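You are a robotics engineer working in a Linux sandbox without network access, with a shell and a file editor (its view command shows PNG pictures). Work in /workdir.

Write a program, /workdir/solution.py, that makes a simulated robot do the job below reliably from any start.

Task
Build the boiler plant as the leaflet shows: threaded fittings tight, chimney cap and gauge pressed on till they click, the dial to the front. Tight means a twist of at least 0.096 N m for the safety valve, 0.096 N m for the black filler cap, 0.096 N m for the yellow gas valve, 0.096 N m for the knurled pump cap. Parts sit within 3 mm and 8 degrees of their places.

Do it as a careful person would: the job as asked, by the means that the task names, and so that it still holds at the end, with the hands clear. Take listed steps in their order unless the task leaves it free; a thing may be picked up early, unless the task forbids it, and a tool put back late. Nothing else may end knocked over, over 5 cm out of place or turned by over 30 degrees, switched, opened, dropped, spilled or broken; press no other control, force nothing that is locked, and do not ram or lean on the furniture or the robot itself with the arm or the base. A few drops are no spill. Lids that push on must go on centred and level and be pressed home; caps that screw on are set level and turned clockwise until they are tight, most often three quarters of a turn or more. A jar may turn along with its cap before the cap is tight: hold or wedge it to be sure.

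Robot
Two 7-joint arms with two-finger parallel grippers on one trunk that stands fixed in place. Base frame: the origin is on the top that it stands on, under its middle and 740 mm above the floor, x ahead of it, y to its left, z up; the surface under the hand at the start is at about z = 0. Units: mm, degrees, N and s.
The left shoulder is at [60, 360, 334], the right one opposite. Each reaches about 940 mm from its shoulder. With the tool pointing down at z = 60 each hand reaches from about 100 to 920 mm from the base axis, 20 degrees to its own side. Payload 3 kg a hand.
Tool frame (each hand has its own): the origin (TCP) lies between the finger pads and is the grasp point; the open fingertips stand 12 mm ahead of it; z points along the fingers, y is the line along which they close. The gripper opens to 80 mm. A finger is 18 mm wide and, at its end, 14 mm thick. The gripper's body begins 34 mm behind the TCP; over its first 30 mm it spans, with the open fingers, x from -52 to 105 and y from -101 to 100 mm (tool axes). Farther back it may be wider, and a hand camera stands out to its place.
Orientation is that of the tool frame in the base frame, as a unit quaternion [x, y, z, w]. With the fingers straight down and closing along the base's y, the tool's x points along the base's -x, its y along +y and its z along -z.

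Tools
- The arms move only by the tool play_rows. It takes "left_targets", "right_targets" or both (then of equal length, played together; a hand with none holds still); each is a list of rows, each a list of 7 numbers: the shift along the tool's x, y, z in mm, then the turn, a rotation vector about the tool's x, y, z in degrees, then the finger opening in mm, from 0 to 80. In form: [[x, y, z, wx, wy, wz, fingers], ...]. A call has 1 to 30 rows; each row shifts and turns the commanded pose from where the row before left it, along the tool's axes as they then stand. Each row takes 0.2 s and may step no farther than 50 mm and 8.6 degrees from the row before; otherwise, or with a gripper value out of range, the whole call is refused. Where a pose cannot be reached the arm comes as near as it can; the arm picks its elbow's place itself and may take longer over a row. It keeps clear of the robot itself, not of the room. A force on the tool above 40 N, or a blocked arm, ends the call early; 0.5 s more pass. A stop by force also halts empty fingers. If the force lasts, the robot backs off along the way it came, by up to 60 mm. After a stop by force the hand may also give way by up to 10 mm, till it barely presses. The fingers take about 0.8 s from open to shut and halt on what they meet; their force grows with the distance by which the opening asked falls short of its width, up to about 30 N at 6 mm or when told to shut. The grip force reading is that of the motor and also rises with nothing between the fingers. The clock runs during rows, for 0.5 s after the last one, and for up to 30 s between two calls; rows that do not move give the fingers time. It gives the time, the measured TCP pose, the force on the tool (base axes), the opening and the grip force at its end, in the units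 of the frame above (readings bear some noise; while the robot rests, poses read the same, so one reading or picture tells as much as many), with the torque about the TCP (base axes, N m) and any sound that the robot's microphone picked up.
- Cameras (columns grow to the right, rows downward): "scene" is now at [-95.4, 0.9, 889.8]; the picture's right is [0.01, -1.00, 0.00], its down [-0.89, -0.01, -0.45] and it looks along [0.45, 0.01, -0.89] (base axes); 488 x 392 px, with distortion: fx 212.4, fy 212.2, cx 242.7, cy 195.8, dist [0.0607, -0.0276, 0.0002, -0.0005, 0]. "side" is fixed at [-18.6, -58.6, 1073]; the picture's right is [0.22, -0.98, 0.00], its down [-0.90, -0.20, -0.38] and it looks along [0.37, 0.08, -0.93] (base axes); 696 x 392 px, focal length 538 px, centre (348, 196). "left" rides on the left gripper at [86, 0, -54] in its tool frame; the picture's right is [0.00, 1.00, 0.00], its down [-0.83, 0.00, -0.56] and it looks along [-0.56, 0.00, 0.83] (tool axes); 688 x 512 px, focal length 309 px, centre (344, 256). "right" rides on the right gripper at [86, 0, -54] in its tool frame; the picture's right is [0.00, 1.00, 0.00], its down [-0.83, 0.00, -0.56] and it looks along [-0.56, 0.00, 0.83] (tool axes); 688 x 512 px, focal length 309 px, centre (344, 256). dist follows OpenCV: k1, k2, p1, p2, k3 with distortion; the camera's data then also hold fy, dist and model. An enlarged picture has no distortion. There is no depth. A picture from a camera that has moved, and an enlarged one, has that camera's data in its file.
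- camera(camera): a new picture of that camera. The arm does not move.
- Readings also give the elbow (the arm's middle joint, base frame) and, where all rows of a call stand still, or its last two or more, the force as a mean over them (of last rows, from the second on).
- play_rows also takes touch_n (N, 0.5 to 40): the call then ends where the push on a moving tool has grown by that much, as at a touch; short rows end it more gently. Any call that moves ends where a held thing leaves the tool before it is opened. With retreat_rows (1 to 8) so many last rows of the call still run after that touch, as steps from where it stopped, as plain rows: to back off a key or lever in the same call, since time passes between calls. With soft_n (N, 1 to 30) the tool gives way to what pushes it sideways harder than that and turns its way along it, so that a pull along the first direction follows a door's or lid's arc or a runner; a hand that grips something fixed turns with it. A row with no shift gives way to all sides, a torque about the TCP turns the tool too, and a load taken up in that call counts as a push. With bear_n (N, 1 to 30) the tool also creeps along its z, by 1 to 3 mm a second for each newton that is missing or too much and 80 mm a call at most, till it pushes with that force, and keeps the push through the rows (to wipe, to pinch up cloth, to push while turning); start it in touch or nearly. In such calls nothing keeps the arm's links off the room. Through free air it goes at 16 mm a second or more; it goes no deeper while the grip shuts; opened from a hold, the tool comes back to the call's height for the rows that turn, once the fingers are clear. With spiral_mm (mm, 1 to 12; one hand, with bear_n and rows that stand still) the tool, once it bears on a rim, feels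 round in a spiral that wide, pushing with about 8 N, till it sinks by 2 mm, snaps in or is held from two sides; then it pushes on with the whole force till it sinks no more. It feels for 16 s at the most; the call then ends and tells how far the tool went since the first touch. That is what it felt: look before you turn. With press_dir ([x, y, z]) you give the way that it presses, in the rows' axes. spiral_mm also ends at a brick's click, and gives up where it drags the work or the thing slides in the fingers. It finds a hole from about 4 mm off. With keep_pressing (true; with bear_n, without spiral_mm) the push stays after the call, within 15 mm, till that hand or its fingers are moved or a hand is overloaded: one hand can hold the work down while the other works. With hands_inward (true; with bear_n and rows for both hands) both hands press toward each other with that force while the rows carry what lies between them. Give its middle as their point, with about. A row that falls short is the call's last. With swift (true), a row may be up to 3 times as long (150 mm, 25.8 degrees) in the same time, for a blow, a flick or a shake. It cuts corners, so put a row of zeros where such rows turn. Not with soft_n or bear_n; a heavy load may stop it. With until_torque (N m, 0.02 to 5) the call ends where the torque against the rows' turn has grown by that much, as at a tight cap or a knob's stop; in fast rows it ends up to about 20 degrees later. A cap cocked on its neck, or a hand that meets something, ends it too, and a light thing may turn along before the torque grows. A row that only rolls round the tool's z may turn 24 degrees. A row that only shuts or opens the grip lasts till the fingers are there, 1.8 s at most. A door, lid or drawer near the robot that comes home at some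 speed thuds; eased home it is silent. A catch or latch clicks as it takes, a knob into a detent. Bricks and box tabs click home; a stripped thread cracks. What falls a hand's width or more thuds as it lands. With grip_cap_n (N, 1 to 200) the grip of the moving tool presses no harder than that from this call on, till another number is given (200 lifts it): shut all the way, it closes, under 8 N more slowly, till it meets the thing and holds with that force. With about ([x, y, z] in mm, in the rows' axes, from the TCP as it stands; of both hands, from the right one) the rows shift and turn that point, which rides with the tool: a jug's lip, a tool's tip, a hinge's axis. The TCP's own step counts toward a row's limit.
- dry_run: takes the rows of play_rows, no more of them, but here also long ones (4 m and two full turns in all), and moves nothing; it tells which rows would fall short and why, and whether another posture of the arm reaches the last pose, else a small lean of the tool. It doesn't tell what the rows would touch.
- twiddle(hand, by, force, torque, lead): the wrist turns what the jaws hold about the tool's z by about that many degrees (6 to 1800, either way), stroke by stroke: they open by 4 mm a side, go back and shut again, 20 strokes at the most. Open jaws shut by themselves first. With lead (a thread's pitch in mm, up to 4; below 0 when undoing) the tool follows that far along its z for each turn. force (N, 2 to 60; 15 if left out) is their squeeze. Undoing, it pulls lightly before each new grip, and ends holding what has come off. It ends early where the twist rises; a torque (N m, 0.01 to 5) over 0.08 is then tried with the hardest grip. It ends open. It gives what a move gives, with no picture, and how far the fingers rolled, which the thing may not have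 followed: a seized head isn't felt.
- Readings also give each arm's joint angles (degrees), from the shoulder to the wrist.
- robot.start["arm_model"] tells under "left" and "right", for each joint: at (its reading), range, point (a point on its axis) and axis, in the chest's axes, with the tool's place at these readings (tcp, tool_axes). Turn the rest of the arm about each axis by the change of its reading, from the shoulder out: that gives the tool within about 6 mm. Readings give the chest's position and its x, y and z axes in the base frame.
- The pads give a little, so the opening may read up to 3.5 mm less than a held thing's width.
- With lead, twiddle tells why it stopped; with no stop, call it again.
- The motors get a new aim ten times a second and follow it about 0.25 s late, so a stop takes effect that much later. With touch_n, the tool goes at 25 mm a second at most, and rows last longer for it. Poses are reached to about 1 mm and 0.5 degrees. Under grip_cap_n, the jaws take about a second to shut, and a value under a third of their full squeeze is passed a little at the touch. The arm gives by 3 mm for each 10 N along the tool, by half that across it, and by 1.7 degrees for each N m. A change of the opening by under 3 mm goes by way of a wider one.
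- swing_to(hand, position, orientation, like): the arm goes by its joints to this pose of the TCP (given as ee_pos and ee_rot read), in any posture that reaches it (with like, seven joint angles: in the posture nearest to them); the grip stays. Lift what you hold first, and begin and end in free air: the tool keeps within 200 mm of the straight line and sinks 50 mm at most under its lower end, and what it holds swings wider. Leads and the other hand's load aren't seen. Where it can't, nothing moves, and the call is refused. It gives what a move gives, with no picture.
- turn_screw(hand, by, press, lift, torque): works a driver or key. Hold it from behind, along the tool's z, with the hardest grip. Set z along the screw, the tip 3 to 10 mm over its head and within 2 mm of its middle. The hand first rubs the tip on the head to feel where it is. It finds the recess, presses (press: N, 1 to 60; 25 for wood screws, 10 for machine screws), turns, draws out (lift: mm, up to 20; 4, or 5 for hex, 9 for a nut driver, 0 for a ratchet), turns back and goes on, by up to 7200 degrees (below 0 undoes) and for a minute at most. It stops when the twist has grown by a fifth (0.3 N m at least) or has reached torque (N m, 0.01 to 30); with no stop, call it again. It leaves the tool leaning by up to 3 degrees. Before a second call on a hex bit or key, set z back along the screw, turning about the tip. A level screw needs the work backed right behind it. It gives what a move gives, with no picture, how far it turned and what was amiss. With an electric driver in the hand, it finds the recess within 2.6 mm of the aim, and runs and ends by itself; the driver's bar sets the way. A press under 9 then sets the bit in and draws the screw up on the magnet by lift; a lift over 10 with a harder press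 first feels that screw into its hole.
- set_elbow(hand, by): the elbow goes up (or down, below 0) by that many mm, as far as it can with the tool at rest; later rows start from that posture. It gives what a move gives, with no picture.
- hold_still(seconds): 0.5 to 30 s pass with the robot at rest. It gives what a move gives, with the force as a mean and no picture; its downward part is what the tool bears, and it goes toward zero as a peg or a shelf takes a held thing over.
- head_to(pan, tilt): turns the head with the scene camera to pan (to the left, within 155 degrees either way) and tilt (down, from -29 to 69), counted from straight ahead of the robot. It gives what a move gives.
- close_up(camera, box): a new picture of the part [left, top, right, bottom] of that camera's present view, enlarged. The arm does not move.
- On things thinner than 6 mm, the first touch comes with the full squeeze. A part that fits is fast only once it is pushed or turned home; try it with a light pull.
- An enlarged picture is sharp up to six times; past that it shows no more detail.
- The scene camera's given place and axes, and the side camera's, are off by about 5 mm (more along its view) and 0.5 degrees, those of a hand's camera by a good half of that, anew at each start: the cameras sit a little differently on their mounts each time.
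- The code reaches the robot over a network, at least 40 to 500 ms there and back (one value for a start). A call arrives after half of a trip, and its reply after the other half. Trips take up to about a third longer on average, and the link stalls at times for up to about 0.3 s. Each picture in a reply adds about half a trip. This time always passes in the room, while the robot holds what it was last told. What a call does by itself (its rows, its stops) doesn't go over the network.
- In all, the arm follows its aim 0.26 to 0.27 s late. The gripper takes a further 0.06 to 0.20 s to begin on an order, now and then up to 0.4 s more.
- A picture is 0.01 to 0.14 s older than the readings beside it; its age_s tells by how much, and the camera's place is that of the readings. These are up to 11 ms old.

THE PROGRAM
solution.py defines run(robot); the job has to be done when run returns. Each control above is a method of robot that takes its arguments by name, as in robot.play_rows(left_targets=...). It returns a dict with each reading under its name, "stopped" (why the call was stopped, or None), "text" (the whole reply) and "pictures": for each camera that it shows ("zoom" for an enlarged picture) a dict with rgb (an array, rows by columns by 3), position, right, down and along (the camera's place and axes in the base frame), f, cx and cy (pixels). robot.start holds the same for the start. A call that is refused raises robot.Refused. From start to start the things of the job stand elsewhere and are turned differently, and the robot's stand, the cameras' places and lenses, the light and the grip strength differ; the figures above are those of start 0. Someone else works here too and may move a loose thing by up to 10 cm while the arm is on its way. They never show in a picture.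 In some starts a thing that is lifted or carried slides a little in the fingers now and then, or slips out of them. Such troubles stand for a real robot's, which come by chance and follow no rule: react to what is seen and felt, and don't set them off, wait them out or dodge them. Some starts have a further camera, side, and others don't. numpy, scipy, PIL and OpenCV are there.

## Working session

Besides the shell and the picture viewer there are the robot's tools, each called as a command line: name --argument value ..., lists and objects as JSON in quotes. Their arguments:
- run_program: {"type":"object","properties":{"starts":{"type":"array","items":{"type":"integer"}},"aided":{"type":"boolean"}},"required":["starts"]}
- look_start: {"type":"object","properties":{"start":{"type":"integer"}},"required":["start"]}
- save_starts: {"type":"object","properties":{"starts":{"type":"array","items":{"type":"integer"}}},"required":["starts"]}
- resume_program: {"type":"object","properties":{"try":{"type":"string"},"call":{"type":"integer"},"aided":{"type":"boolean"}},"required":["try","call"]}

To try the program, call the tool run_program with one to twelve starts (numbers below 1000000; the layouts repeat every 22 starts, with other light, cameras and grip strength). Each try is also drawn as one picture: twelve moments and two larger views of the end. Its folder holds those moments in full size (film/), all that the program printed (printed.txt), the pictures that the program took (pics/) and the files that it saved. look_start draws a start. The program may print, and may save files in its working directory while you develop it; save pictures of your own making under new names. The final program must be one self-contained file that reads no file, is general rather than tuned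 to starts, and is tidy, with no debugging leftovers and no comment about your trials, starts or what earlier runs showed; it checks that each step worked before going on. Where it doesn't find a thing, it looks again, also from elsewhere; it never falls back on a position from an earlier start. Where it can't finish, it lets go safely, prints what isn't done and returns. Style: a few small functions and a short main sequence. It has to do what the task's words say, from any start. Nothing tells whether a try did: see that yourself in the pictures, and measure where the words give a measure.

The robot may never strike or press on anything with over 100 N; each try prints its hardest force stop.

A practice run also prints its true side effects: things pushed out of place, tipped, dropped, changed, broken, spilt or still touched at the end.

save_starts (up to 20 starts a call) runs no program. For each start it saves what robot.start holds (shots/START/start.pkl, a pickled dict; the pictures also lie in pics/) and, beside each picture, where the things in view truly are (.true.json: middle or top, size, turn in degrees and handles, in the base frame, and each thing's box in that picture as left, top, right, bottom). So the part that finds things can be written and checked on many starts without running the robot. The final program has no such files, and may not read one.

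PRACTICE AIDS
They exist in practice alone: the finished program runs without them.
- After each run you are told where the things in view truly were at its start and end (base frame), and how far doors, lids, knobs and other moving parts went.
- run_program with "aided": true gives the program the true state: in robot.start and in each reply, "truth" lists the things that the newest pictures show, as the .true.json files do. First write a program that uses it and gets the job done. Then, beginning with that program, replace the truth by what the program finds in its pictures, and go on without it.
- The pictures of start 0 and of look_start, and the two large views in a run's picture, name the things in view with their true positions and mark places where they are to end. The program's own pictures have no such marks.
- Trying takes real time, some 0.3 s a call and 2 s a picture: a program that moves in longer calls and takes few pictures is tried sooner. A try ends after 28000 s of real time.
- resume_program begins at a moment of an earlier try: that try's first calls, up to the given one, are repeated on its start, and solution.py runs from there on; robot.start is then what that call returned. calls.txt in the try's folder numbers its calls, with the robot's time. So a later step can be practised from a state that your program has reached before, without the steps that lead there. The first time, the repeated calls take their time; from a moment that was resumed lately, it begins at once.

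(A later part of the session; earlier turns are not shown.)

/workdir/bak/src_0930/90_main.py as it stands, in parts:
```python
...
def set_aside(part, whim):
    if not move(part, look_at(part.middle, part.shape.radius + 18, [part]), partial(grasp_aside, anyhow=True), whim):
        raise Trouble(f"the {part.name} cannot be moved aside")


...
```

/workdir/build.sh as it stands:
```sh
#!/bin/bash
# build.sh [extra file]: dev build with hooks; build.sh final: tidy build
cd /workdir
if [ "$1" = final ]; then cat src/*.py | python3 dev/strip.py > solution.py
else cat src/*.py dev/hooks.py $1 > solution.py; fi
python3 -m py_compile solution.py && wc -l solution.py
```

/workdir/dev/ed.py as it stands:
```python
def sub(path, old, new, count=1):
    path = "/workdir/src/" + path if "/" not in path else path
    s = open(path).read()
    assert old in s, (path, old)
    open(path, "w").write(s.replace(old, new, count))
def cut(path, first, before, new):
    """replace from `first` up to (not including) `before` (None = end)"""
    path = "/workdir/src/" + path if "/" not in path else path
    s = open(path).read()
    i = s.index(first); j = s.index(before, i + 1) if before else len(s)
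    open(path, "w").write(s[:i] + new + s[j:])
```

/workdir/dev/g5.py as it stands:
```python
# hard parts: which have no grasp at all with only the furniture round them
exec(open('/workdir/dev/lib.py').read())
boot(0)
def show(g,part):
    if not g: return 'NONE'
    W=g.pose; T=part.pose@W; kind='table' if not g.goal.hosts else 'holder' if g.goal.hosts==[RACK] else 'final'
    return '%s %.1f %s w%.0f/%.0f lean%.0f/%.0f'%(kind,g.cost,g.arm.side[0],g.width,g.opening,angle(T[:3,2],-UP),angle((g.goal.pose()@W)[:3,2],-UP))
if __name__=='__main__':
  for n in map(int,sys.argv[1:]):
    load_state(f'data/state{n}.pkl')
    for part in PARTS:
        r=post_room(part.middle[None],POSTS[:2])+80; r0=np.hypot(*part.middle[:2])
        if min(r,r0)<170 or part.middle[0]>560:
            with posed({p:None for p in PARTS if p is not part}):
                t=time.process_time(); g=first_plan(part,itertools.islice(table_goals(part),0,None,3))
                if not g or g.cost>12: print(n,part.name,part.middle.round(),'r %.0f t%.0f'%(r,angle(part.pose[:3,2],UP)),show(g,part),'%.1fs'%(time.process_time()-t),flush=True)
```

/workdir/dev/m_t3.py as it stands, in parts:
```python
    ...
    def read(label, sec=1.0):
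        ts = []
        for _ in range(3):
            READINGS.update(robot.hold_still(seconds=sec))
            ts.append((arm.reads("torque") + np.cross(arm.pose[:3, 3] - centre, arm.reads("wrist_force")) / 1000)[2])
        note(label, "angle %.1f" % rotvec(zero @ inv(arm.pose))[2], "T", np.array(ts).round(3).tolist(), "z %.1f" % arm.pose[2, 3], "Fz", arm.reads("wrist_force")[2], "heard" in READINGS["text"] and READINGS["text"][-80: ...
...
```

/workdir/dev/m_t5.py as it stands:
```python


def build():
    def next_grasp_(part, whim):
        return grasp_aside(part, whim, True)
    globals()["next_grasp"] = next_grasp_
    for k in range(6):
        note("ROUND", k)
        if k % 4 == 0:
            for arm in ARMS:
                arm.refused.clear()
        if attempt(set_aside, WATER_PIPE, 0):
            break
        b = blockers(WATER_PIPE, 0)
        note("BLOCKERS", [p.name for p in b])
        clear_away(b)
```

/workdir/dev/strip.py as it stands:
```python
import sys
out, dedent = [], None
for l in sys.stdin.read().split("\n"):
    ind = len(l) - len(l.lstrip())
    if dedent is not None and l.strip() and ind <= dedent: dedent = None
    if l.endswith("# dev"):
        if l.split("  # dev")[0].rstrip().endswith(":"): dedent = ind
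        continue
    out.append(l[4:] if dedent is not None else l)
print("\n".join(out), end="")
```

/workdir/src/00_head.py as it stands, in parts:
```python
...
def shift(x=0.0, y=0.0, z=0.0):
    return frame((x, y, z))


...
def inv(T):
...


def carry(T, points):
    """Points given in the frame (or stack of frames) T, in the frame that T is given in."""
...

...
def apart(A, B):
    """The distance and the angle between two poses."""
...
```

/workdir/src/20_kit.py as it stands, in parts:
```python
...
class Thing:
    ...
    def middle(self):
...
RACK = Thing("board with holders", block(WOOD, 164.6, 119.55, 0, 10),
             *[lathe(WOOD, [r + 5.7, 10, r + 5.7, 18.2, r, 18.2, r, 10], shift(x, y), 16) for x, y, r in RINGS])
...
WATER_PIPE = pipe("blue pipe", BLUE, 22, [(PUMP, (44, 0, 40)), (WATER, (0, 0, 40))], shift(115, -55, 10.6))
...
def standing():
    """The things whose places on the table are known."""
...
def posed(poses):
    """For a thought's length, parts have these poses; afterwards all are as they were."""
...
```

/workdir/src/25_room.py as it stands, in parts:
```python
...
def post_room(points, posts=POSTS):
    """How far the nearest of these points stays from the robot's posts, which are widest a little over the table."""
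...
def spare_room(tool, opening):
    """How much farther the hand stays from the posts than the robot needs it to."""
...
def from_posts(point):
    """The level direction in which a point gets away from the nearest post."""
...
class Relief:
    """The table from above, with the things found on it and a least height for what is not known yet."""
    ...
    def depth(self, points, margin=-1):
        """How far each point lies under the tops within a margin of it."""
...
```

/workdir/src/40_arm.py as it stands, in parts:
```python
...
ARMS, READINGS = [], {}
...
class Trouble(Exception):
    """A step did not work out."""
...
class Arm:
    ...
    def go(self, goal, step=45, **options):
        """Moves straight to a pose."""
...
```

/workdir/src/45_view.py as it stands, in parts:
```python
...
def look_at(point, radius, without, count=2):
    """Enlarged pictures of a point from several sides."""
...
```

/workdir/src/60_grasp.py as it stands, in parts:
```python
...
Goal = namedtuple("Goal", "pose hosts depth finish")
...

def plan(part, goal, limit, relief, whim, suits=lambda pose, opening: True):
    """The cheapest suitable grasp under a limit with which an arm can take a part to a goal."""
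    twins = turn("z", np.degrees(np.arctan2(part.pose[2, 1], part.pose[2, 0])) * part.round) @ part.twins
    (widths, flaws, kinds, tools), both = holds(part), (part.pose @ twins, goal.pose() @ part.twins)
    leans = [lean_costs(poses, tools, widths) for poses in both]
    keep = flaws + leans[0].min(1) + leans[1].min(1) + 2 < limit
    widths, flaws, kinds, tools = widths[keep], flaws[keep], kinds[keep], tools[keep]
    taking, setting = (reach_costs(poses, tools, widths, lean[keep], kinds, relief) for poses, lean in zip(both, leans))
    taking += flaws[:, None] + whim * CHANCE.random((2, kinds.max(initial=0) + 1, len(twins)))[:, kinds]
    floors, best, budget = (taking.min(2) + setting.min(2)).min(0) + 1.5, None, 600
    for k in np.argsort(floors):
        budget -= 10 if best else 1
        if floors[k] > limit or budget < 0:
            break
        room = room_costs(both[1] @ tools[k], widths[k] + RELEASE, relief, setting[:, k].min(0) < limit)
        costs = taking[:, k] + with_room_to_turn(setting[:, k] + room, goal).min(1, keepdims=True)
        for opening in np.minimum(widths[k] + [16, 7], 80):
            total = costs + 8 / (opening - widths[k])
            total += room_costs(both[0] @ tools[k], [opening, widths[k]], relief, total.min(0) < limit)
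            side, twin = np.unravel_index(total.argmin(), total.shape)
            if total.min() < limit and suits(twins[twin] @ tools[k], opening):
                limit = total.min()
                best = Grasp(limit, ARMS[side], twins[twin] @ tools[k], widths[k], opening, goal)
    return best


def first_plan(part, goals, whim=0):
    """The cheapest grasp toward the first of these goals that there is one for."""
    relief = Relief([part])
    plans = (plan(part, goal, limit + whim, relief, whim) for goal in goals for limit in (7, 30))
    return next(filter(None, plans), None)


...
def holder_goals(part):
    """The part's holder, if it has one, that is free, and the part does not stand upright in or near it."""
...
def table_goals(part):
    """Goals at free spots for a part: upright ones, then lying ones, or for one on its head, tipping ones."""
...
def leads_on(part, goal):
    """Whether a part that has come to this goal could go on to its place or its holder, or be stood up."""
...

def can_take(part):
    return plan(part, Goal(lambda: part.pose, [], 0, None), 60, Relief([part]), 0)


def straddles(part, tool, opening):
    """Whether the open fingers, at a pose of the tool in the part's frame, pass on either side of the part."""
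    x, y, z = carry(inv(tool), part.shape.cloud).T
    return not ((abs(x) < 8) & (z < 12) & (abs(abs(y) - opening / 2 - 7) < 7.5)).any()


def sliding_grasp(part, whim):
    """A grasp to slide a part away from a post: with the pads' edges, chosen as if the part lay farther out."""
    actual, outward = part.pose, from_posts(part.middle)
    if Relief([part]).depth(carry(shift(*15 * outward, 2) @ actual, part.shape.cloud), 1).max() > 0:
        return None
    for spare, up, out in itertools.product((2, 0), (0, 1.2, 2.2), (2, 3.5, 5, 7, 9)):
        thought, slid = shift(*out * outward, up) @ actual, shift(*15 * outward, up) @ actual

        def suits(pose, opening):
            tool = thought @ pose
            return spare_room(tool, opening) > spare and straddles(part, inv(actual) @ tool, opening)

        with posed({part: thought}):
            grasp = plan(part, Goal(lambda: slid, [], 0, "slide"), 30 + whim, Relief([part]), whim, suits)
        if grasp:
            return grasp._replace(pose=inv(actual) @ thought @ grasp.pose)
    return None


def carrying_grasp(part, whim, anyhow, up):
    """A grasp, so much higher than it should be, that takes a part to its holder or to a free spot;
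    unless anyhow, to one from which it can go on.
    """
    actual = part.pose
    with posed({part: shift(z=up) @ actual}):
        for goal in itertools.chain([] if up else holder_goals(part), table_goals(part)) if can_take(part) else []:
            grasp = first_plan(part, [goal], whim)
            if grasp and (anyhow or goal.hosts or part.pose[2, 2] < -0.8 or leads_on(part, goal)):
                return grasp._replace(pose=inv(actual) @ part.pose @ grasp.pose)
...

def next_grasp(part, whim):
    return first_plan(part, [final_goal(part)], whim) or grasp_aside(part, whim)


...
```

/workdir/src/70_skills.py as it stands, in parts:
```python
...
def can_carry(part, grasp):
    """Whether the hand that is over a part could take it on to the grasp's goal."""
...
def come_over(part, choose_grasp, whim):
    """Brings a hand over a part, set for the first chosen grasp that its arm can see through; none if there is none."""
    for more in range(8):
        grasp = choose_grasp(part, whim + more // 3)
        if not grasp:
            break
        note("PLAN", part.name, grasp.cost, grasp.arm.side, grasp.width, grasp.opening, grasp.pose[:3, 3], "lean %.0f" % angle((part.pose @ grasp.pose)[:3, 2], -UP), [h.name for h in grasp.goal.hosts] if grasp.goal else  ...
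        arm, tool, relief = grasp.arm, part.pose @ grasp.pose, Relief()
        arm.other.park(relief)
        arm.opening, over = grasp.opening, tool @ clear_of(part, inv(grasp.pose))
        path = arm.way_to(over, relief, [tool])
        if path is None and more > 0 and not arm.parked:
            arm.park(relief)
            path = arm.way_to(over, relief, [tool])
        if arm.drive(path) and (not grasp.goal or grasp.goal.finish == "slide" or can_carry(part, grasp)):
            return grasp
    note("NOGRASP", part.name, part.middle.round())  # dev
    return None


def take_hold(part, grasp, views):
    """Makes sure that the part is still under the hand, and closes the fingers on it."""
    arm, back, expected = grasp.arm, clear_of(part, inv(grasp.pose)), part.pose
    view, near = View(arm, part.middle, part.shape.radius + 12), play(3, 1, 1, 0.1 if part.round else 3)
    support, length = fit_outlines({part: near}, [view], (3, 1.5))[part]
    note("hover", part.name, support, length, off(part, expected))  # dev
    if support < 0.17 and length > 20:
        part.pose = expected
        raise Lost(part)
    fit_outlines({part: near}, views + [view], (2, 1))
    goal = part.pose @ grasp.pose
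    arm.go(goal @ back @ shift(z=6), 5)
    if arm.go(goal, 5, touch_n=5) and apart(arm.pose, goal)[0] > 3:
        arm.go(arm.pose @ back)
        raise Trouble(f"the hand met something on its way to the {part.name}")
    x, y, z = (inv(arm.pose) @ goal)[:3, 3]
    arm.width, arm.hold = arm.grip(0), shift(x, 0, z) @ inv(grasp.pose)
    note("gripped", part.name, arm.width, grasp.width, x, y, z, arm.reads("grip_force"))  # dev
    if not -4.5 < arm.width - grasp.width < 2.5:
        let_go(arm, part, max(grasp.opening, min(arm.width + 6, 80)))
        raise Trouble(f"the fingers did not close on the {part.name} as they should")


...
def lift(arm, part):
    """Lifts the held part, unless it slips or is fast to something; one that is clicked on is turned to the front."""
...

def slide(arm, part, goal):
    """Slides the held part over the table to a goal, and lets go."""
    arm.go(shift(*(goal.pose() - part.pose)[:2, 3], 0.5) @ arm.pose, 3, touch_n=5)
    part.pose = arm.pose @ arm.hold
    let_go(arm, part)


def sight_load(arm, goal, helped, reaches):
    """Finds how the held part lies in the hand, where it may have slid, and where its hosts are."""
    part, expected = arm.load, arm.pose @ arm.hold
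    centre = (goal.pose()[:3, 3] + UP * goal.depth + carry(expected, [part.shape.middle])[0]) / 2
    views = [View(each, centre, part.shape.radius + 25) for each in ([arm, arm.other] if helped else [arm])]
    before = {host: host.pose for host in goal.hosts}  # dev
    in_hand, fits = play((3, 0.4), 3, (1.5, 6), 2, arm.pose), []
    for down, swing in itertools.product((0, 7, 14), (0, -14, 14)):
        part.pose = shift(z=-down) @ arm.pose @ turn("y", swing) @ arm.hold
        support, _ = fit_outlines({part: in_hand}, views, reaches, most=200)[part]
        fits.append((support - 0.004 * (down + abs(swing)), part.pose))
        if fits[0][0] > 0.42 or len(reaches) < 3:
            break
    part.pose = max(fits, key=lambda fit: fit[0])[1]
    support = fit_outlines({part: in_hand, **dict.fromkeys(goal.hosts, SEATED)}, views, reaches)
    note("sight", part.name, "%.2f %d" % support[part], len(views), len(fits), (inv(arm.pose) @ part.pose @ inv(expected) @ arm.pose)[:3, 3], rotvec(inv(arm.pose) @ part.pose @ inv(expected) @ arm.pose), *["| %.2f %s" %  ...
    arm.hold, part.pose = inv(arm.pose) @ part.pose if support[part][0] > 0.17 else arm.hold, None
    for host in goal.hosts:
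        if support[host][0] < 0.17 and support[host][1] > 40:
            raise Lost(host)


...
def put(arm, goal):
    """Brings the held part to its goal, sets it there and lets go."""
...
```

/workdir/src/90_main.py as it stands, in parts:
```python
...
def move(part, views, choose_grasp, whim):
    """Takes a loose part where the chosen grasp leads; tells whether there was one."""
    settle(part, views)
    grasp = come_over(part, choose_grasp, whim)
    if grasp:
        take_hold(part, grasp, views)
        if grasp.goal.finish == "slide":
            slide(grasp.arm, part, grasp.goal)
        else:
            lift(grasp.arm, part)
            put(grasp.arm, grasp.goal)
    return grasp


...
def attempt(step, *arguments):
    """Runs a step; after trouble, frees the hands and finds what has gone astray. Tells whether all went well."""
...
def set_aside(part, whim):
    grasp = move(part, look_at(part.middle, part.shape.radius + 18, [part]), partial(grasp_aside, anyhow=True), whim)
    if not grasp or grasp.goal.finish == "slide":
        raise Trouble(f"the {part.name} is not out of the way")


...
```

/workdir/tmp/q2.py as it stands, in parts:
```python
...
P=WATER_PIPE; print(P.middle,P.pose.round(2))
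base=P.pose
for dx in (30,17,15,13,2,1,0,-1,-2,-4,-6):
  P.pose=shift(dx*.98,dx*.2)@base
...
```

```bash
cd /workdir && export OMP_NUM_THREADS=1 OPENBLAS_NUM_THREADS=1 && cat > tmp/q3.py <<'E'
exec(open('/workdir/tmp/q2.py').read().split("base=P.pose")[0])
for t in standing():
    if np.linalg.norm(t.middle-P.middle)<230: print(t.name,t.middle.round(), carry(t.pose,t.shape.corners).min(0).round(), carry(t.pose,t.shape.corners).max(0).round())
print(carry(RACK.pose,RACK.shape.corners[:40]).round()[::4])
print(carry(P.pose,P.shape.cloud).min(0),carry(P.pose,P.shape.cloud).max(0))
for d in (0,5,10,15): print(d,Relief([P]).depth(carry(shift(*d*from_posts(P.middle), 2) @ P.pose, P.shape.cloud), 1).max())
E
python3 tmp/q3.py
```

```text
[ 191.64 -333.26    6.39] [[  -0.75   -0.02   -0.67  205.6 ]
 [  -0.67    0.03    0.75 -348.89]
 [   0.      1.     -0.03    7.1 ]
 [   0.      0.      0.      1.  ]]
board with holders [ 375. -250.   10.] [ 189. -401.   -0.] [561. -98.  19.]
filler cap [ 248. -252.   21.] [ 238. -262.   11.] [ 258. -242.   32.]
dome [ 347. -413.   15.] [ 332. -429.   -0.] [ 362. -398.   30.]
gauge [ 297. -198.   38.] [ 288. -215.   10.] [ 306. -180.   67.]
chimney cap [ 272. -365.   17.] [ 257. -380.    9.] [ 287. -349.   25.]
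pump cap [ 334. -355.   24.] [ 322. -367.   11.] [ 346. -343.   37.]
blue pipe [ 192. -333.    6.] [ 166. -365.   -0.] [ 223. -309.   13.]
[[ 239. -401.    1.]
 [ 238. -255.   11.]
 [ 226. -196.   11.]
 [ 241. -258.   11.]
 [ 228. -200.   11.]
 [ 244. -260.   11.]
 [ 231. -202.   11.]
 [ 244. -253.   11.]
 [ 231. -194.   11.]
 [ 245. -254.   11.]]
[ 166.46 -364.71   -0.13] [ 223.47 -308.64   13.5 ]
0 4.444269847794655
5 8.402237259955626
10 9.096961926467694
15 9.096961926467694
```

```bash
cd /workdir && export OMP_NUM_THREADS=1 OPENBLAS_NUM_THREADS=1 && cat > tmp/e1.py <<'E'
exec(open('/workdir/dev/ed.py').read())
cut('src/60_grasp.py','def can_take(','def next_grasp(','''def straddles(part, tool, opening):
    """Whether the open fingers, at a pose of the tool in the part's frame, pass on either side of the part."""
    x, y, z = carry(inv(tool), part.shape.cloud).T
    return not ((abs(x) < 8) & (z < 12) & (abs(abs(y) - opening / 2 - 7) < 7.5)).any()


def offset_grasp(part, whim, anyhow, spare, out, up):
    """A grasp, chosen as if a part lay so much farther from the posts and higher, that takes it to its holder
    or to a free spot; unless anyhow, to one from which it can go on.
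    """
    actual, thought = part.pose, shift(*out * from_posts(part.middle), up) @ part.pose

    def suits(pose, opening):
        tool = thought @ pose
        return spare_room(tool, opening) > spare and (not out or straddles(part, inv(actual) @ tool, opening))

    with posed({part: thought}):
        if plan(part, Goal(lambda: thought, [], 0, None), 60, Relief([part]), 0, suits):
            for goal in itertools.chain([] if out + up else holder_goals(part), table_goals(part)):
                grasp = first_plan(part, [goal], whim, suits)
                if grasp and (anyhow or goal.hosts or thought[2, 2] < -0.8 or leads_on(part, goal)):
                    return grasp._replace(pose=inv(actual) @ thought @ grasp.pose)
    return None


def grasp_aside(part, whim, anyhow=False):
    """The first grasp aside. A part that lies too low or too near a post is taken with the pads' edges."""
    spares, outs = ((1.3, -5), (0, 2, 3.5, 5, 7, 9)) if post_room(part.middle[None]) < 85 else ((-5,), (0,))
    offsets = sorted(itertools.product(outs, (0, 1.2, 2.2)), key=lambda offset: offset[0] + 5 * offset[1])
    grasps = (offset_grasp(part, whim, anyhow, spare, *offset) for spare in spares for offset in offsets)
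    return next(filter(None, grasps), None)


''')
sub('src/60_grasp.py','''def plan(part, goal, limit, relief, whim, suits=lambda pose, opening: True):''','''def plan(part, goal, limit, relief, whim, suits):''')
sub('src/60_grasp.py','''def first_plan(part, goals, whim=0):''','''def first_plan(part, goals, whim=0, suits=lambda pose, opening: True):''')
sub('src/60_grasp.py','''plan(part, goal, limit + whim, relief, whim) for''','''plan(part, goal, limit + whim, relief, whim, suits) for''')
sub('src/70_skills.py','''(not grasp.goal or grasp.goal.finish == "slide" or can_carry(part, grasp))''','''(not grasp.goal or can_carry(part, grasp))''')
cut('src/70_skills.py','def slide(','def sight_load(','')
sub('src/90_main.py','''        if grasp.goal.finish == "slide":
            slide(grasp.arm, part, grasp.goal)
        else:
            lift(grasp.arm, part)
            put(grasp.arm, grasp.goal)
''','''        lift(grasp.arm, part)
        put(grasp.arm, grasp.goal)
''')
sub('src/90_main.py','''    grasp = move(part, look_at(part.middle, part.shape.radius + 18, [part]), partial(grasp_aside, anyhow=True), whim)
    if not grasp or grasp.goal.finish == "slide":
        raise Trouble(f"the {part.name} is not out of the way")
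''','''    if not move(part, look_at(part.middle, part.shape.radius + 18, [part]), partial(grasp_aside, anyhow=True), whim):
        raise Trouble(f"the {part.name} cannot be moved aside")
''')
E
python3 tmp/e1.py; grep -n can_take src/*; sed -i 's/for dx in (30,17,15,13,2,1,0,-1,-2,-4,-6)/for dx in (2,1,0.5,0,-0.5,-1,-2,-4)/' tmp/q2.py; python3 tmp/q2.py | cut -c1-150
```

```text
[ 191.64 -333.26    6.39] [[  -0.75   -0.02   -0.67  205.6 ]
 [  -0.67    0.03    0.75 -348.89]
 [   0.      1.     -0.03    7.1 ]
 [   0.      0.      0.      1.  ]]
2 None table 15.4 l w12/28 lean25/25 [-9.  11.3 35. ] [ 190.8 -316.1   17.1] room 20.5 [-53. -17. -41.] [ 155. -322.   76.] [ 0.68  0.59 -0.43] [-0.3 
1 None table 15.4 l w12/28 lean25/25 [-10.3  11.2  34.2] [ 191.3 -316.    17.1] room 21.0 [-53. -17. -41.] [ 156. -322.   76.] [ 0.68  0.59 -0.43] [-0
0.5 None table 15.4 l w12/28 lean25/25 [-10.3  11.2  34.2] [ 190.8 -316.1   17.1] room 20.5 [-53. -17. -41.] [ 155. -322.   76.] [ 0.68  0.59 -0.43] [
0 None table 15.4 l w12/28 lean25/25 [-10.3  11.2  34.2] [ 190.3 -316.2   17.1] room 20.0 [-53. -17. -41.] [ 155. -322.   76.] [ 0.68  0.59 -0.43] [-0
-0.5 None table 14.5 l w12/28 lean25/25 [-11.6  12.2  33.4] [ 191.3 -316.    18.1] room 21.1 [-53. -17. -41.] [ 156. -322.   77.] [ 0.68  0.59 -0.43] 
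-1 None table 14.5 l w12/28 lean25/25 [-11.6  12.2  33.4] [ 190.8 -316.1   18.1] room 20.6 [-53. -17. -41.] [ 155. -322.   77.] [ 0.68  0.59 -0.43] [-
-2 None table 15.6 l w12/28 lean25/25 [-11.6  12.2  33.4] [ 189.8 -316.3   18.1] room 19.6 [-53. -17. -41.] [ 154. -322.   77.] [ 0.68  0.59 -0.43] [-
-4 18.5 none 1s
(195, -345) None NONE 1s
(196, -372) None table 28.9 r w49/65 lean33/35 1s
```

```bash
cd /workdir && export OMP_NUM_THREADS=1 OPENBLAS_NUM_THREADS=1 && grep -h gripped runs/038*/log.txt | awk '{print $(NF-1)}' | python3 -c "
import sys,numpy as np
z=np.array([float(l) for l in sys.stdin]); print(len(z),np.percentile(z,[1,10,25,50,75,90,99]).round(2))"; cat > tmp/e1.py <<'E'
exec(open('/workdir/dev/ed.py').read())
sub('src/70_skills.py','''    if arm.go(goal, 5, touch_n=5) and apart(arm.pose, goal)[0] > 3:
''','''    touched = arm.go(goal, 5, touch_n=5)
    if not touched and (inv(arm.pose) @ goal)[2, 3] > 0.55:
        touched = arm.go(goal, 5, touch_n=4)
    if touched and apart(arm.pose, goal)[0] > 3:
''')
sub('dev/m_t5.py','''        if attempt(set_aside, WATER_PIPE, 0):
            break
''','''        if attempt(set_aside, WATER_PIPE, 0) or READINGS["time"] > 380:
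            break
''')
E
python3 tmp/e1.py; ./build.sh dev/m_t5.py; (nice -n 15 python3 dev/g1.py 10 15 12 6 3 5 7 17 18 0 1 2 4 8 9 11 13 14 16 19 > tmp/g1_041.txt 2>&1 &)
```

```text
360 [-1.52 -0.81 -0.45 -0.01  0.44  0.93  1.77]
2179 solution.py
```

run_program --starts '[10,32,54,76,98,120]'

```text
start 10: the program ran to its end; ended at 290 s after 143 calls; force stops 0; side effects: none; picture: runs/041_start10/film.png
truly, at the start (base frame, mm): boiler bedplate middle [380.0, 50.0, 7.0], turned -90.0 degrees; ceramic burner middle [328.0, 381.0, 34.0], turned -78.0 degrees; boiler saddle middle [201.0, 404.0, 33.0], turned 41.0 degrees; boiler saddle middle [203.0, 319.0, 31.0], turned -105.0 degrees; copper boiler middle [479.0, 372.0, 47.0], turned -78.0 degrees; steam dome middle [347.0, -413.0, 15.0], turned -23.0 degrees; black chimney middle [311.0, 218.0, 40.0], turned 59.0 degrees; red gas tank middle [150.0, 88.0, 31.0], turned 177.0 degrees; blue water tank middle [209.0, 167.0, 24.0], turned -146.0 degrees; hand pump middle [405.0, 402.0, 34.0], turned -78.0 degrees; wing valve middle [231.0, -5.0, 10.0], turned -52.0 degrees; pump ram middle [418.0, -415.0, 24.0], turned -19.0 degrees; yellow gas pipe middle [444.0, -206.0, 31.0], turned 98.0 degrees; white feed pipe middle [181.0, -262.0, 21.0], turned -86.0 degrees; blue water pipe middle [192.0, -333.0, 7.0], turned -138.0 degrees; safety valve middle [363.0, 70.0, 30.0], turned 137.0 degrees
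truly, at the end (base frame, mm): boiler bedplate middle [380.0, 50.0, 7.0], turned -90.0 degrees; ceramic burner middle [328.0, 381.0, 34.0], turned -78.0 degrees; boiler saddle middle [201.0, 404.0, 33.0], turned 41.0 degrees; boiler saddle middle [203.0, 319.0, 31.0], turned -105.0 degrees; copper boiler middle [479.0, 372.0, 47.0], turned -78.0 degrees; steam dome middle [347.0, -413.0, 15.0], turned -23.0 degrees; black chimney middle [311.0, 218.0, 40.0], turned 59.0 degrees; red gas tank middle [150.0, 88.0, 31.0], turned 177.0 degrees; blue water tank middle [209.0, 167.0, 24.0], turned -146.0 degrees; hand pump middle [405.0, 402.0, 34.0], turned -78.0 degrees; wing valve middle [231.0, -5.0, 10.0], turned -52.0 degrees; pump ram middle [418.0, -415.0, 24.0], turned -19.0 degrees; yellow gas pipe middle [446.0, -205.0, 31.0], turned 98.0 degrees; white feed pipe middle [478.0, -172.0, 32.0], turned 102.0 degrees; blue water pipe middle [230.0, -74.0, 7.0], turned 135.0 degrees; safety valve middle [363.0, 70.0, 30.0], turned 137.0 degrees
Not done: left saddle, right saddle, burner, boiler, filler cap, safety valve, chimney, dome, gauge, chimney cap, pump, water tank, gas tank, wing valve, pump cap, gas valve, pump ram, yellow pipe, white pipe, blue pipe

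start 32: the program ran to its end; ended at 305 s after 144 calls; force stops 0; side effects: none; picture: runs/041_start32/film.png
truly, at the start (base frame, mm): boiler bedplate middle [380.0, 50.0, 7.0], turned -90.0 degrees; ceramic burner middle [328.0, 381.0, 34.0], turned -78.0 degrees; boiler saddle middle [201.0, 404.0, 33.0], turned 41.0 degrees; boiler saddle middle [203.0, 319.0, 31.0], turned -105.0 degrees; copper boiler middle [479.0, 372.0, 47.0], turned -78.0 degrees; steam dome middle [347.0, -413.0, 15.0], turned -23.0 degrees; black chimney middle [311.0, 218.0, 40.0], turned 59.0 degrees; red gas tank middle [150.0, 88.0, 31.0], turned 177.0 degrees; blue water tank middle [209.0, 167.0, 24.0], turned -146.0 degrees; hand pump middle [405.0, 402.0, 34.0], turned -78.0 degrees; wing valve middle [231.0, -5.0, 10.0], turned -52.0 degrees; pump ram middle [418.0, -415.0, 24.0], turned -19.0 degrees; yellow gas pipe middle [444.0, -206.0, 31.0], turned 98.0 degrees; white feed pipe middle [181.0, -263.0, 21.0], turned -86.0 degrees; blue water pipe middle [192.0, -334.0, 7.0], turned -138.0 degrees; safety valve middle [363.0, 70.0, 30.0], turned 137.0 degrees
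truly, at the end (base frame, mm): boiler bedplate middle [380.0, 50.0, 7.0], turned -90.0 degrees; ceramic burner middle [328.0, 381.0, 34.0], turned -78.0 degrees; boiler saddle middle [201.0, 404.0, 33.0], turned 41.0 degrees; boiler saddle middle [203.0, 319.0, 31.0], turned -105.0 degrees; copper boiler middle [479.0, 372.0, 47.0], turned -78.0 degrees; steam dome middle [347.0, -413.0, 15.0], turned -23.0 degrees; black chimney middle [311.0, 218.0, 40.0], turned 59.0 degrees; red gas tank middle [150.0, 88.0, 31.0], turned 177.0 degrees; blue water tank middle [209.0, 167.0, 24.0], turned -146.0 degrees; hand pump middle [405.0, 402.0, 34.0], turned -78.0 degrees; wing valve middle [231.0, -5.0, 10.0], turned -52.0 degrees; pump ram middle [418.0, -415.0, 24.0], turned -19.0 degrees; yellow gas pipe middle [448.0, -204.0, 31.0], turned 98.0 degrees; white feed pipe middle [480.0, -171.0, 32.0], turned 102.0 degrees; blue water pipe middle [230.0, -75.0, 7.0], turned 134.0 degrees; safety valve middle [363.0, 70.0, 30.0], turned 137.0 degrees
Not done: left saddle, right saddle, burner, boiler, filler cap, safety valve, chimney, dome, gauge, chimney cap, pump, water tank, gas tank, wing valve, pump cap, gas valve, pump ram, yellow pipe, white pipe, blue pipe

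start 54: the program ran to its end; ended at 298 s after 142 calls; force stops 0; side effects: none; picture: runs/041_start54/film.png
truly, at the start (base frame, mm): boiler bedplate middle [380.0, 50.0, 7.0], turned -90.0 degrees; ceramic burner middle [328.0, 381.0, 34.0], turned -78.0 degrees; boiler saddle middle [201.0, 404.0, 33.0], turned 41.0 degrees; boiler saddle middle [203.0, 319.0, 31.0], turned -105.0 degrees; copper boiler middle [479.0, 372.0, 47.0], turned -78.0 degrees; steam dome middle [347.0, -413.0, 15.0], turned -23.0 degrees; black chimney middle [311.0, 218.0, 40.0], turned 59.0 degrees; red gas tank middle [150.0, 88.0, 31.0], turned 177.0 degrees; blue water tank middle [209.0, 167.0, 24.0], turned -146.0 degrees; hand pump middle [405.0, 402.0, 34.0], turned -78.0 degrees; wing valve middle [231.0, -5.0, 10.0], turned -52.0 degrees; pump ram middle [418.0, -415.0, 24.0], turned -19.0 degrees; yellow gas pipe middle [444.0, -206.0, 31.0], turned 98.0 degrees; white feed pipe middle [181.0, -263.0, 21.0], turned -86.0 degrees; blue water pipe middle [192.0, -334.0, 7.0], turned -138.0 degrees; safety valve middle [363.0, 70.0, 30.0], turned 137.0 degrees
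truly, at the end (base frame, mm): boiler bedplate middle [380.0, 50.0, 7.0], turned -90.0 degrees; ceramic burner middle [328.0, 381.0, 34.0], turned -78.0 degrees; boiler saddle middle [201.0, 404.0, 33.0], turned 41.0 degrees; boiler saddle middle [203.0, 319.0, 31.0], turned -105.0 degrees; copper boiler middle [479.0, 372.0, 47.0], turned -78.0 degrees; steam dome middle [347.0, -413.0, 15.0], turned -23.0 degrees; black chimney middle [311.0, 218.0, 40.0], turned 59.0 degrees; red gas tank middle [150.0, 88.0, 31.0], turned 177.0 degrees; blue water tank middle [209.0, 167.0, 24.0], turned -146.0 degrees; hand pump middle [405.0, 402.0, 34.0], turned -78.0 degrees; wing valve middle [231.0, -5.0, 10.0], turned -52.0 degrees; pump ram middle [418.0, -415.0, 24.0], turned -19.0 degrees; yellow gas pipe middle [446.0, -205.0, 31.0], turned 98.0 degrees; white feed pipe middle [477.0, -171.0, 32.0], turned 102.0 degrees; blue water pipe middle [229.0, -74.0, 7.0], turned 135.0 degrees; safety valve middle [363.0, 70.0, 30.0], turned 137.0 degrees
Not done: left saddle, right saddle, burner, boiler, filler cap, safety valve, chimney, dome, gauge, chimney cap, pump, water tank, gas tank, wing valve, pump cap, gas valve, pump ram, yellow pipe, white pipe, blue pipe

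start 76: the program ran to its end; ended at 271 s after 141 calls; force stops 0; side effects: none; picture: runs/041_start76/film.png
truly, at the start (base frame, mm): boiler bedplate middle [380.0, 50.0, 7.0], turned -90.0 degrees; ceramic burner middle [328.0, 381.0, 34.0], turned -78.0 degrees; boiler saddle middle [201.0, 404.0, 33.0], turned 41.0 degrees; boiler saddle middle [203.0, 319.0, 31.0], turned -105.0 degrees; copper boiler middle [479.0, 372.0, 47.0], turned -78.0 degrees; steam dome middle [347.0, -413.0, 15.0], turned -23.0 degrees; black chimney middle [311.0, 218.0, 40.0], turned 59.0 degrees; red gas tank middle [150.0, 88.0, 31.0], turned 177.0 degrees; blue water tank middle [209.0, 167.0, 24.0], turned -146.0 degrees; hand pump middle [405.0, 402.0, 34.0], turned -78.0 degrees; wing valve middle [231.0, -5.0, 10.0], turned -52.0 degrees; pump ram middle [418.0, -415.0, 24.0], turned -19.0 degrees; yellow gas pipe middle [444.0, -206.0, 31.0], turned 98.0 degrees; white feed pipe middle [181.0, -262.0, 21.0], turned -86.0 degrees; blue water pipe middle [192.0, -333.0, 7.0], turned -138.0 degrees; safety valve middle [363.0, 70.0, 30.0], turned 137.0 degrees
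truly, at the end (base frame, mm): boiler bedplate middle [380.0, 50.0, 7.0], turned -90.0 degrees; ceramic burner middle [328.0, 381.0, 34.0], turned -78.0 degrees; boiler saddle middle [201.0, 404.0, 33.0], turned 41.0 degrees; boiler saddle middle [203.0, 319.0, 31.0], turned -105.0 degrees; copper boiler middle [479.0, 372.0, 47.0], turned -78.0 degrees; steam dome middle [347.0, -413.0, 15.0], turned -23.0 degrees; black chimney middle [311.0, 218.0, 40.0], turned 59.0 degrees; red gas tank middle [150.0, 88.0, 31.0], turned 177.0 degrees; blue water tank middle [209.0, 167.0, 24.0], turned -146.0 degrees; hand pump middle [405.0, 402.0, 34.0], turned -78.0 degrees; wing valve middle [231.0, -5.0, 10.0], turned -52.0 degrees; pump ram middle [418.0, -415.0, 24.0], turned -19.0 degrees; yellow gas pipe middle [446.0, -205.0, 31.0], turned 98.0 degrees; white feed pipe middle [477.0, -171.0, 32.0], turned 102.0 degrees; blue water pipe middle [353.0, -178.0, 17.0], turned -135.0 degrees; safety valve middle [363.0, 70.0, 30.0], turned 137.0 degrees
Not done: left saddle, right saddle, burner, boiler, filler cap, safety valve, chimney, dome, gauge, chimney cap, pump, water tank, gas tank, wing valve, pump cap, gas valve, pump ram, yellow pipe, white pipe, blue pipe

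start 98: the program ran to its end; ended at 311 s after 141 calls; force stops 0; side effects: none; picture: runs/041_start98/film.png
truly, at the start (base frame, mm): boiler bedplate middle [380.0, 50.0, 7.0], turned -90.0 degrees; ceramic burner middle [328.0, 381.0, 34.0], turned -78.0 degrees; boiler saddle middle [201.0, 404.0, 33.0], turned 41.0 degrees; boiler saddle middle [203.0, 319.0, 31.0], turned -105.0 degrees; copper boiler middle [479.0, 372.0, 47.0], turned -78.0 degrees; steam dome middle [347.0, -413.0, 15.0], turned -23.0 degrees; black chimney middle [311.0, 218.0, 40.0], turned 59.0 degrees; red gas tank middle [150.0, 88.0, 31.0], turned 177.0 degrees; blue water tank middle [209.0, 167.0, 24.0], turned -146.0 degrees; hand pump middle [405.0, 402.0, 34.0], turned -78.0 degrees; wing valve middle [231.0, -5.0, 10.0], turned -52.0 degrees; pump ram middle [418.0, -415.0, 24.0], turned -19.0 degrees; yellow gas pipe middle [444.0, -206.0, 31.0], turned 98.0 degrees; white feed pipe middle [181.0, -262.0, 21.0], turned -86.0 degrees; blue water pipe middle [192.0, -333.0, 7.0], turned -138.0 degrees; safety valve middle [363.0, 70.0, 30.0], turned 137.0 degrees
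truly, at the end (base frame, mm): boiler bedplate middle [380.0, 50.0, 7.0], turned -90.0 degrees; ceramic burner middle [328.0, 381.0, 34.0], turned -78.0 degrees; boiler saddle middle [201.0, 404.0, 33.0], turned 41.0 degrees; boiler saddle middle [203.0, 319.0, 31.0], turned -105.0 degrees; copper boiler middle [479.0, 372.0, 47.0], turned -78.0 degrees; steam dome middle [347.0, -413.0, 15.0], turned -23.0 degrees; black chimney middle [311.0, 218.0, 40.0], turned 59.0 degrees; red gas tank middle [150.0, 88.0, 31.0], turned 177.0 degrees; blue water tank middle [209.0, 167.0, 24.0], turned -146.0 degrees; hand pump middle [405.0, 402.0, 34.0], turned -78.0 degrees; wing valve middle [231.0, -5.0, 10.0], turned -52.0 degrees; pump ram middle [418.0, -415.0, 24.0], turned -19.0 degrees; yellow gas pipe middle [446.0, -205.0, 31.0], turned 98.0 degrees; white feed pipe middle [478.0, -171.0, 32.0], turned 102.0 degrees; blue water pipe middle [348.0, -193.0, 17.0], turned 135.0 degrees; safety valve middle [363.0, 70.0, 30.0], turned 137.0 degrees
Not done: left saddle, right saddle, burner, boiler, filler cap, safety valve, chimney, dome, gauge, chimney cap, pump, water tank, gas tank, wing valve, pump cap, gas valve, pump ram, yellow pipe, white pipe, blue pipe

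start 120: the program ran to its end; ended at 272 s after 141 calls; force stops 0; side effects: none; picture: runs/041_start120/film.png
truly, at the start (base frame, mm): boiler bedplate middle [380.0, 50.0, 7.0], turned -90.0 degrees; ceramic burner middle [328.0, 381.0, 34.0], turned -78.0 degrees; boiler saddle middle [201.0, 404.0, 33.0], turned 41.0 degrees; boiler saddle middle [203.0, 319.0, 31.0], turned -105.0 degrees; copper boiler middle [479.0, 372.0, 47.0], turned -78.0 degrees; steam dome middle [347.0, -413.0, 15.0], turned -23.0 degrees; black chimney middle [311.0, 218.0, 40.0], turned 59.0 degrees; red gas tank middle [150.0, 88.0, 31.0], turned 177.0 degrees; blue water tank middle [209.0, 167.0, 24.0], turned -146.0 degrees; hand pump middle [405.0, 402.0, 34.0], turned -78.0 degrees; wing valve middle [231.0, -5.0, 10.0], turned -52.0 degrees; pump ram middle [418.0, -415.0, 24.0], turned -19.0 degrees; yellow gas pipe middle [444.0, -206.0, 31.0], turned 98.0 degrees; white feed pipe middle [181.0, -263.0, 21.0], turned -86.0 degrees; blue water pipe middle [192.0, -334.0, 7.0], turned -138.0 degrees; safety valve middle [363.0, 70.0, 30.0], turned 137.0 degrees
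truly, at the end (base frame, mm): boiler bedplate middle [380.0, 50.0, 7.0], turned -90.0 degrees; ceramic burner middle [328.0, 381.0, 34.0], turned -78.0 degrees; boiler saddle middle [201.0, 404.0, 33.0], turned 41.0 degrees; boiler saddle middle [203.0, 319.0, 31.0], turned -105.0 degrees; copper boiler middle [479.0, 372.0, 47.0], turned -78.0 degrees; steam dome middle [347.0, -413.0, 15.0], turned -23.0 degrees; black chimney middle [311.0, 218.0, 40.0], turned 59.0 degrees; red gas tank middle [150.0, 88.0, 31.0], turned 177.0 degrees; blue water tank middle [209.0, 167.0, 24.0], turned -146.0 degrees; hand pump middle [405.0, 402.0, 34.0], turned -78.0 degrees; wing valve middle [231.0, -5.0, 10.0], turned -52.0 degrees; pump ram middle [418.0, -415.0, 24.0], turned -19.0 degrees; yellow gas pipe middle [445.0, -205.0, 31.0], turned 98.0 degrees; white feed pipe middle [477.0, -172.0, 32.0], turned 102.0 degrees; blue water pipe middle [230.0, -88.0, 7.0], turned -180.0 degrees; safety valve middle [363.0, 70.0, 30.0], turned 137.0 degrees
Not done: left saddle, right saddle, burner, boiler, filler cap, safety valve, chimney, dome, gauge, chimney cap, pump, water tank, gas tank, wing valve, pump cap, gas valve, pump ram, yellow pipe, white pipe, blue pipe
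```

```bash
cd /workdir && cat tmp/g1_041.txt | tail -60; ps aux | grep python | head
```

```text
10 moves 23 cpu 88 safety_valve>H:4l left_saddle:10l right_saddle:12r (fil 105/7) (saf 108/9) chimney_cap:11l wing_valve:11l pump_cap:10l (pum 18/17) (gas 78/6) white_pipe:13l blue_pipe>T:17l blue_pipe>H:20l
15 moves 28 cpu 73 wing_valve>T:21r yellow_pipe>T:20r white_pipe>H:7l blue_pipe>T:3r (fil 105/7) NOGRASP-safety_valve gauge>T:7l safety_valve:11l (saf 108/9) chimney_cap:14l wing_valve>T:12r wing_valve>T:20l wing_valve:11r pump_cap:11r (pum 21/17) (gas 108/5) yellow_pipe>T:24r
12 moves 27 cpu 61 gas_valve>H:5l white_pipe>T:3r (fil 105/7) (saf 108/9) NOGRASP-chimney_cap pump>T:19l chimney_cap>T:13l chimney_cap:25r wing_valve:11r pump_cap:11l (pum 18/16) (gas 72/6) pump_ram:14r yellow_pipe>H:15r blue_pipe>T:12r blue_pipe>H:19l
6 moves 26 cpu 72 yellow_pipe>T:15r white_pipe>T:11r blue_pipe>T:15l burner:12r filler_cap>T:7l filler_cap:14l (fil 102/7) (saf 108/9) chimney_cap:11l wing_valve:11l pump_cap:11l (pum 18/17) (gas 78/6) white_pipe>T:20l blue_pipe>H:21l
3 moves 22 cpu 68 filler_cap:10l (fil 105/7) (saf 108/9) chimney_cap:14r wing_valve>T:18r wing_valve>T:20l wing_valve:11r pump_cap:11r (pum 21/17) (gas 108/5)
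5 moves 25 cpu 58 left_saddle>T:13r safety_valve>H:7r yellow_pipe>H:3l left_saddle:17r (fil 102/7) (saf 105/9) chimney_cap>T:17l chimney_cap>T:11l chimney_cap:15l pump:11l gas_tank:19l wing_valve:11r pump_cap:11l (pum 21/17) (gas 108/5)
7 moves 23 cpu 54 safety_valve>T:8r burner:12l (fil 105/7) safety_valve:26r (saf 108/9) chimney_cap:11l gas_tank:14r wing_valve:11l pump_cap:10l (pum 18/17) (gas 78/6) yellow_pipe>T:9r yellow_pipe>H:20l blue_pipe:11l
agent    12561  0.0  0.0   4320  2660 ?        S    12:37   0:00 grep python
```

```bash
cd /workdir && cat build.sh && wc -l src/* && ls bak
```

```text
#!/bin/bash
# build.sh [extra file]: dev build with hooks; build.sh final: tidy build
cd /workdir
if [ "$1" = final ]; then cat src/*.py | python3 dev/strip.py > solution.py
else cat src/*.py dev/hooks.py $1 > solution.py; fi
python3 -m py_compile solution.py && wc -l solution.py
    86 src/00_head.py
   155 src/10_shapes.py
   184 src/20_kit.py
   106 src/25_room.py
   230 src/40_arm.py
   110 src/45_view.py
   115 src/50_edges.py
   297 src/55_colours.py
   298 src/60_grasp.py
   290 src/70_skills.py
   161 src/90_main.py
  2032 total
solution_028.py
solution_038.py
src_0120
src_0220
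src_0930
src_1920
src_2030
src_2215
```

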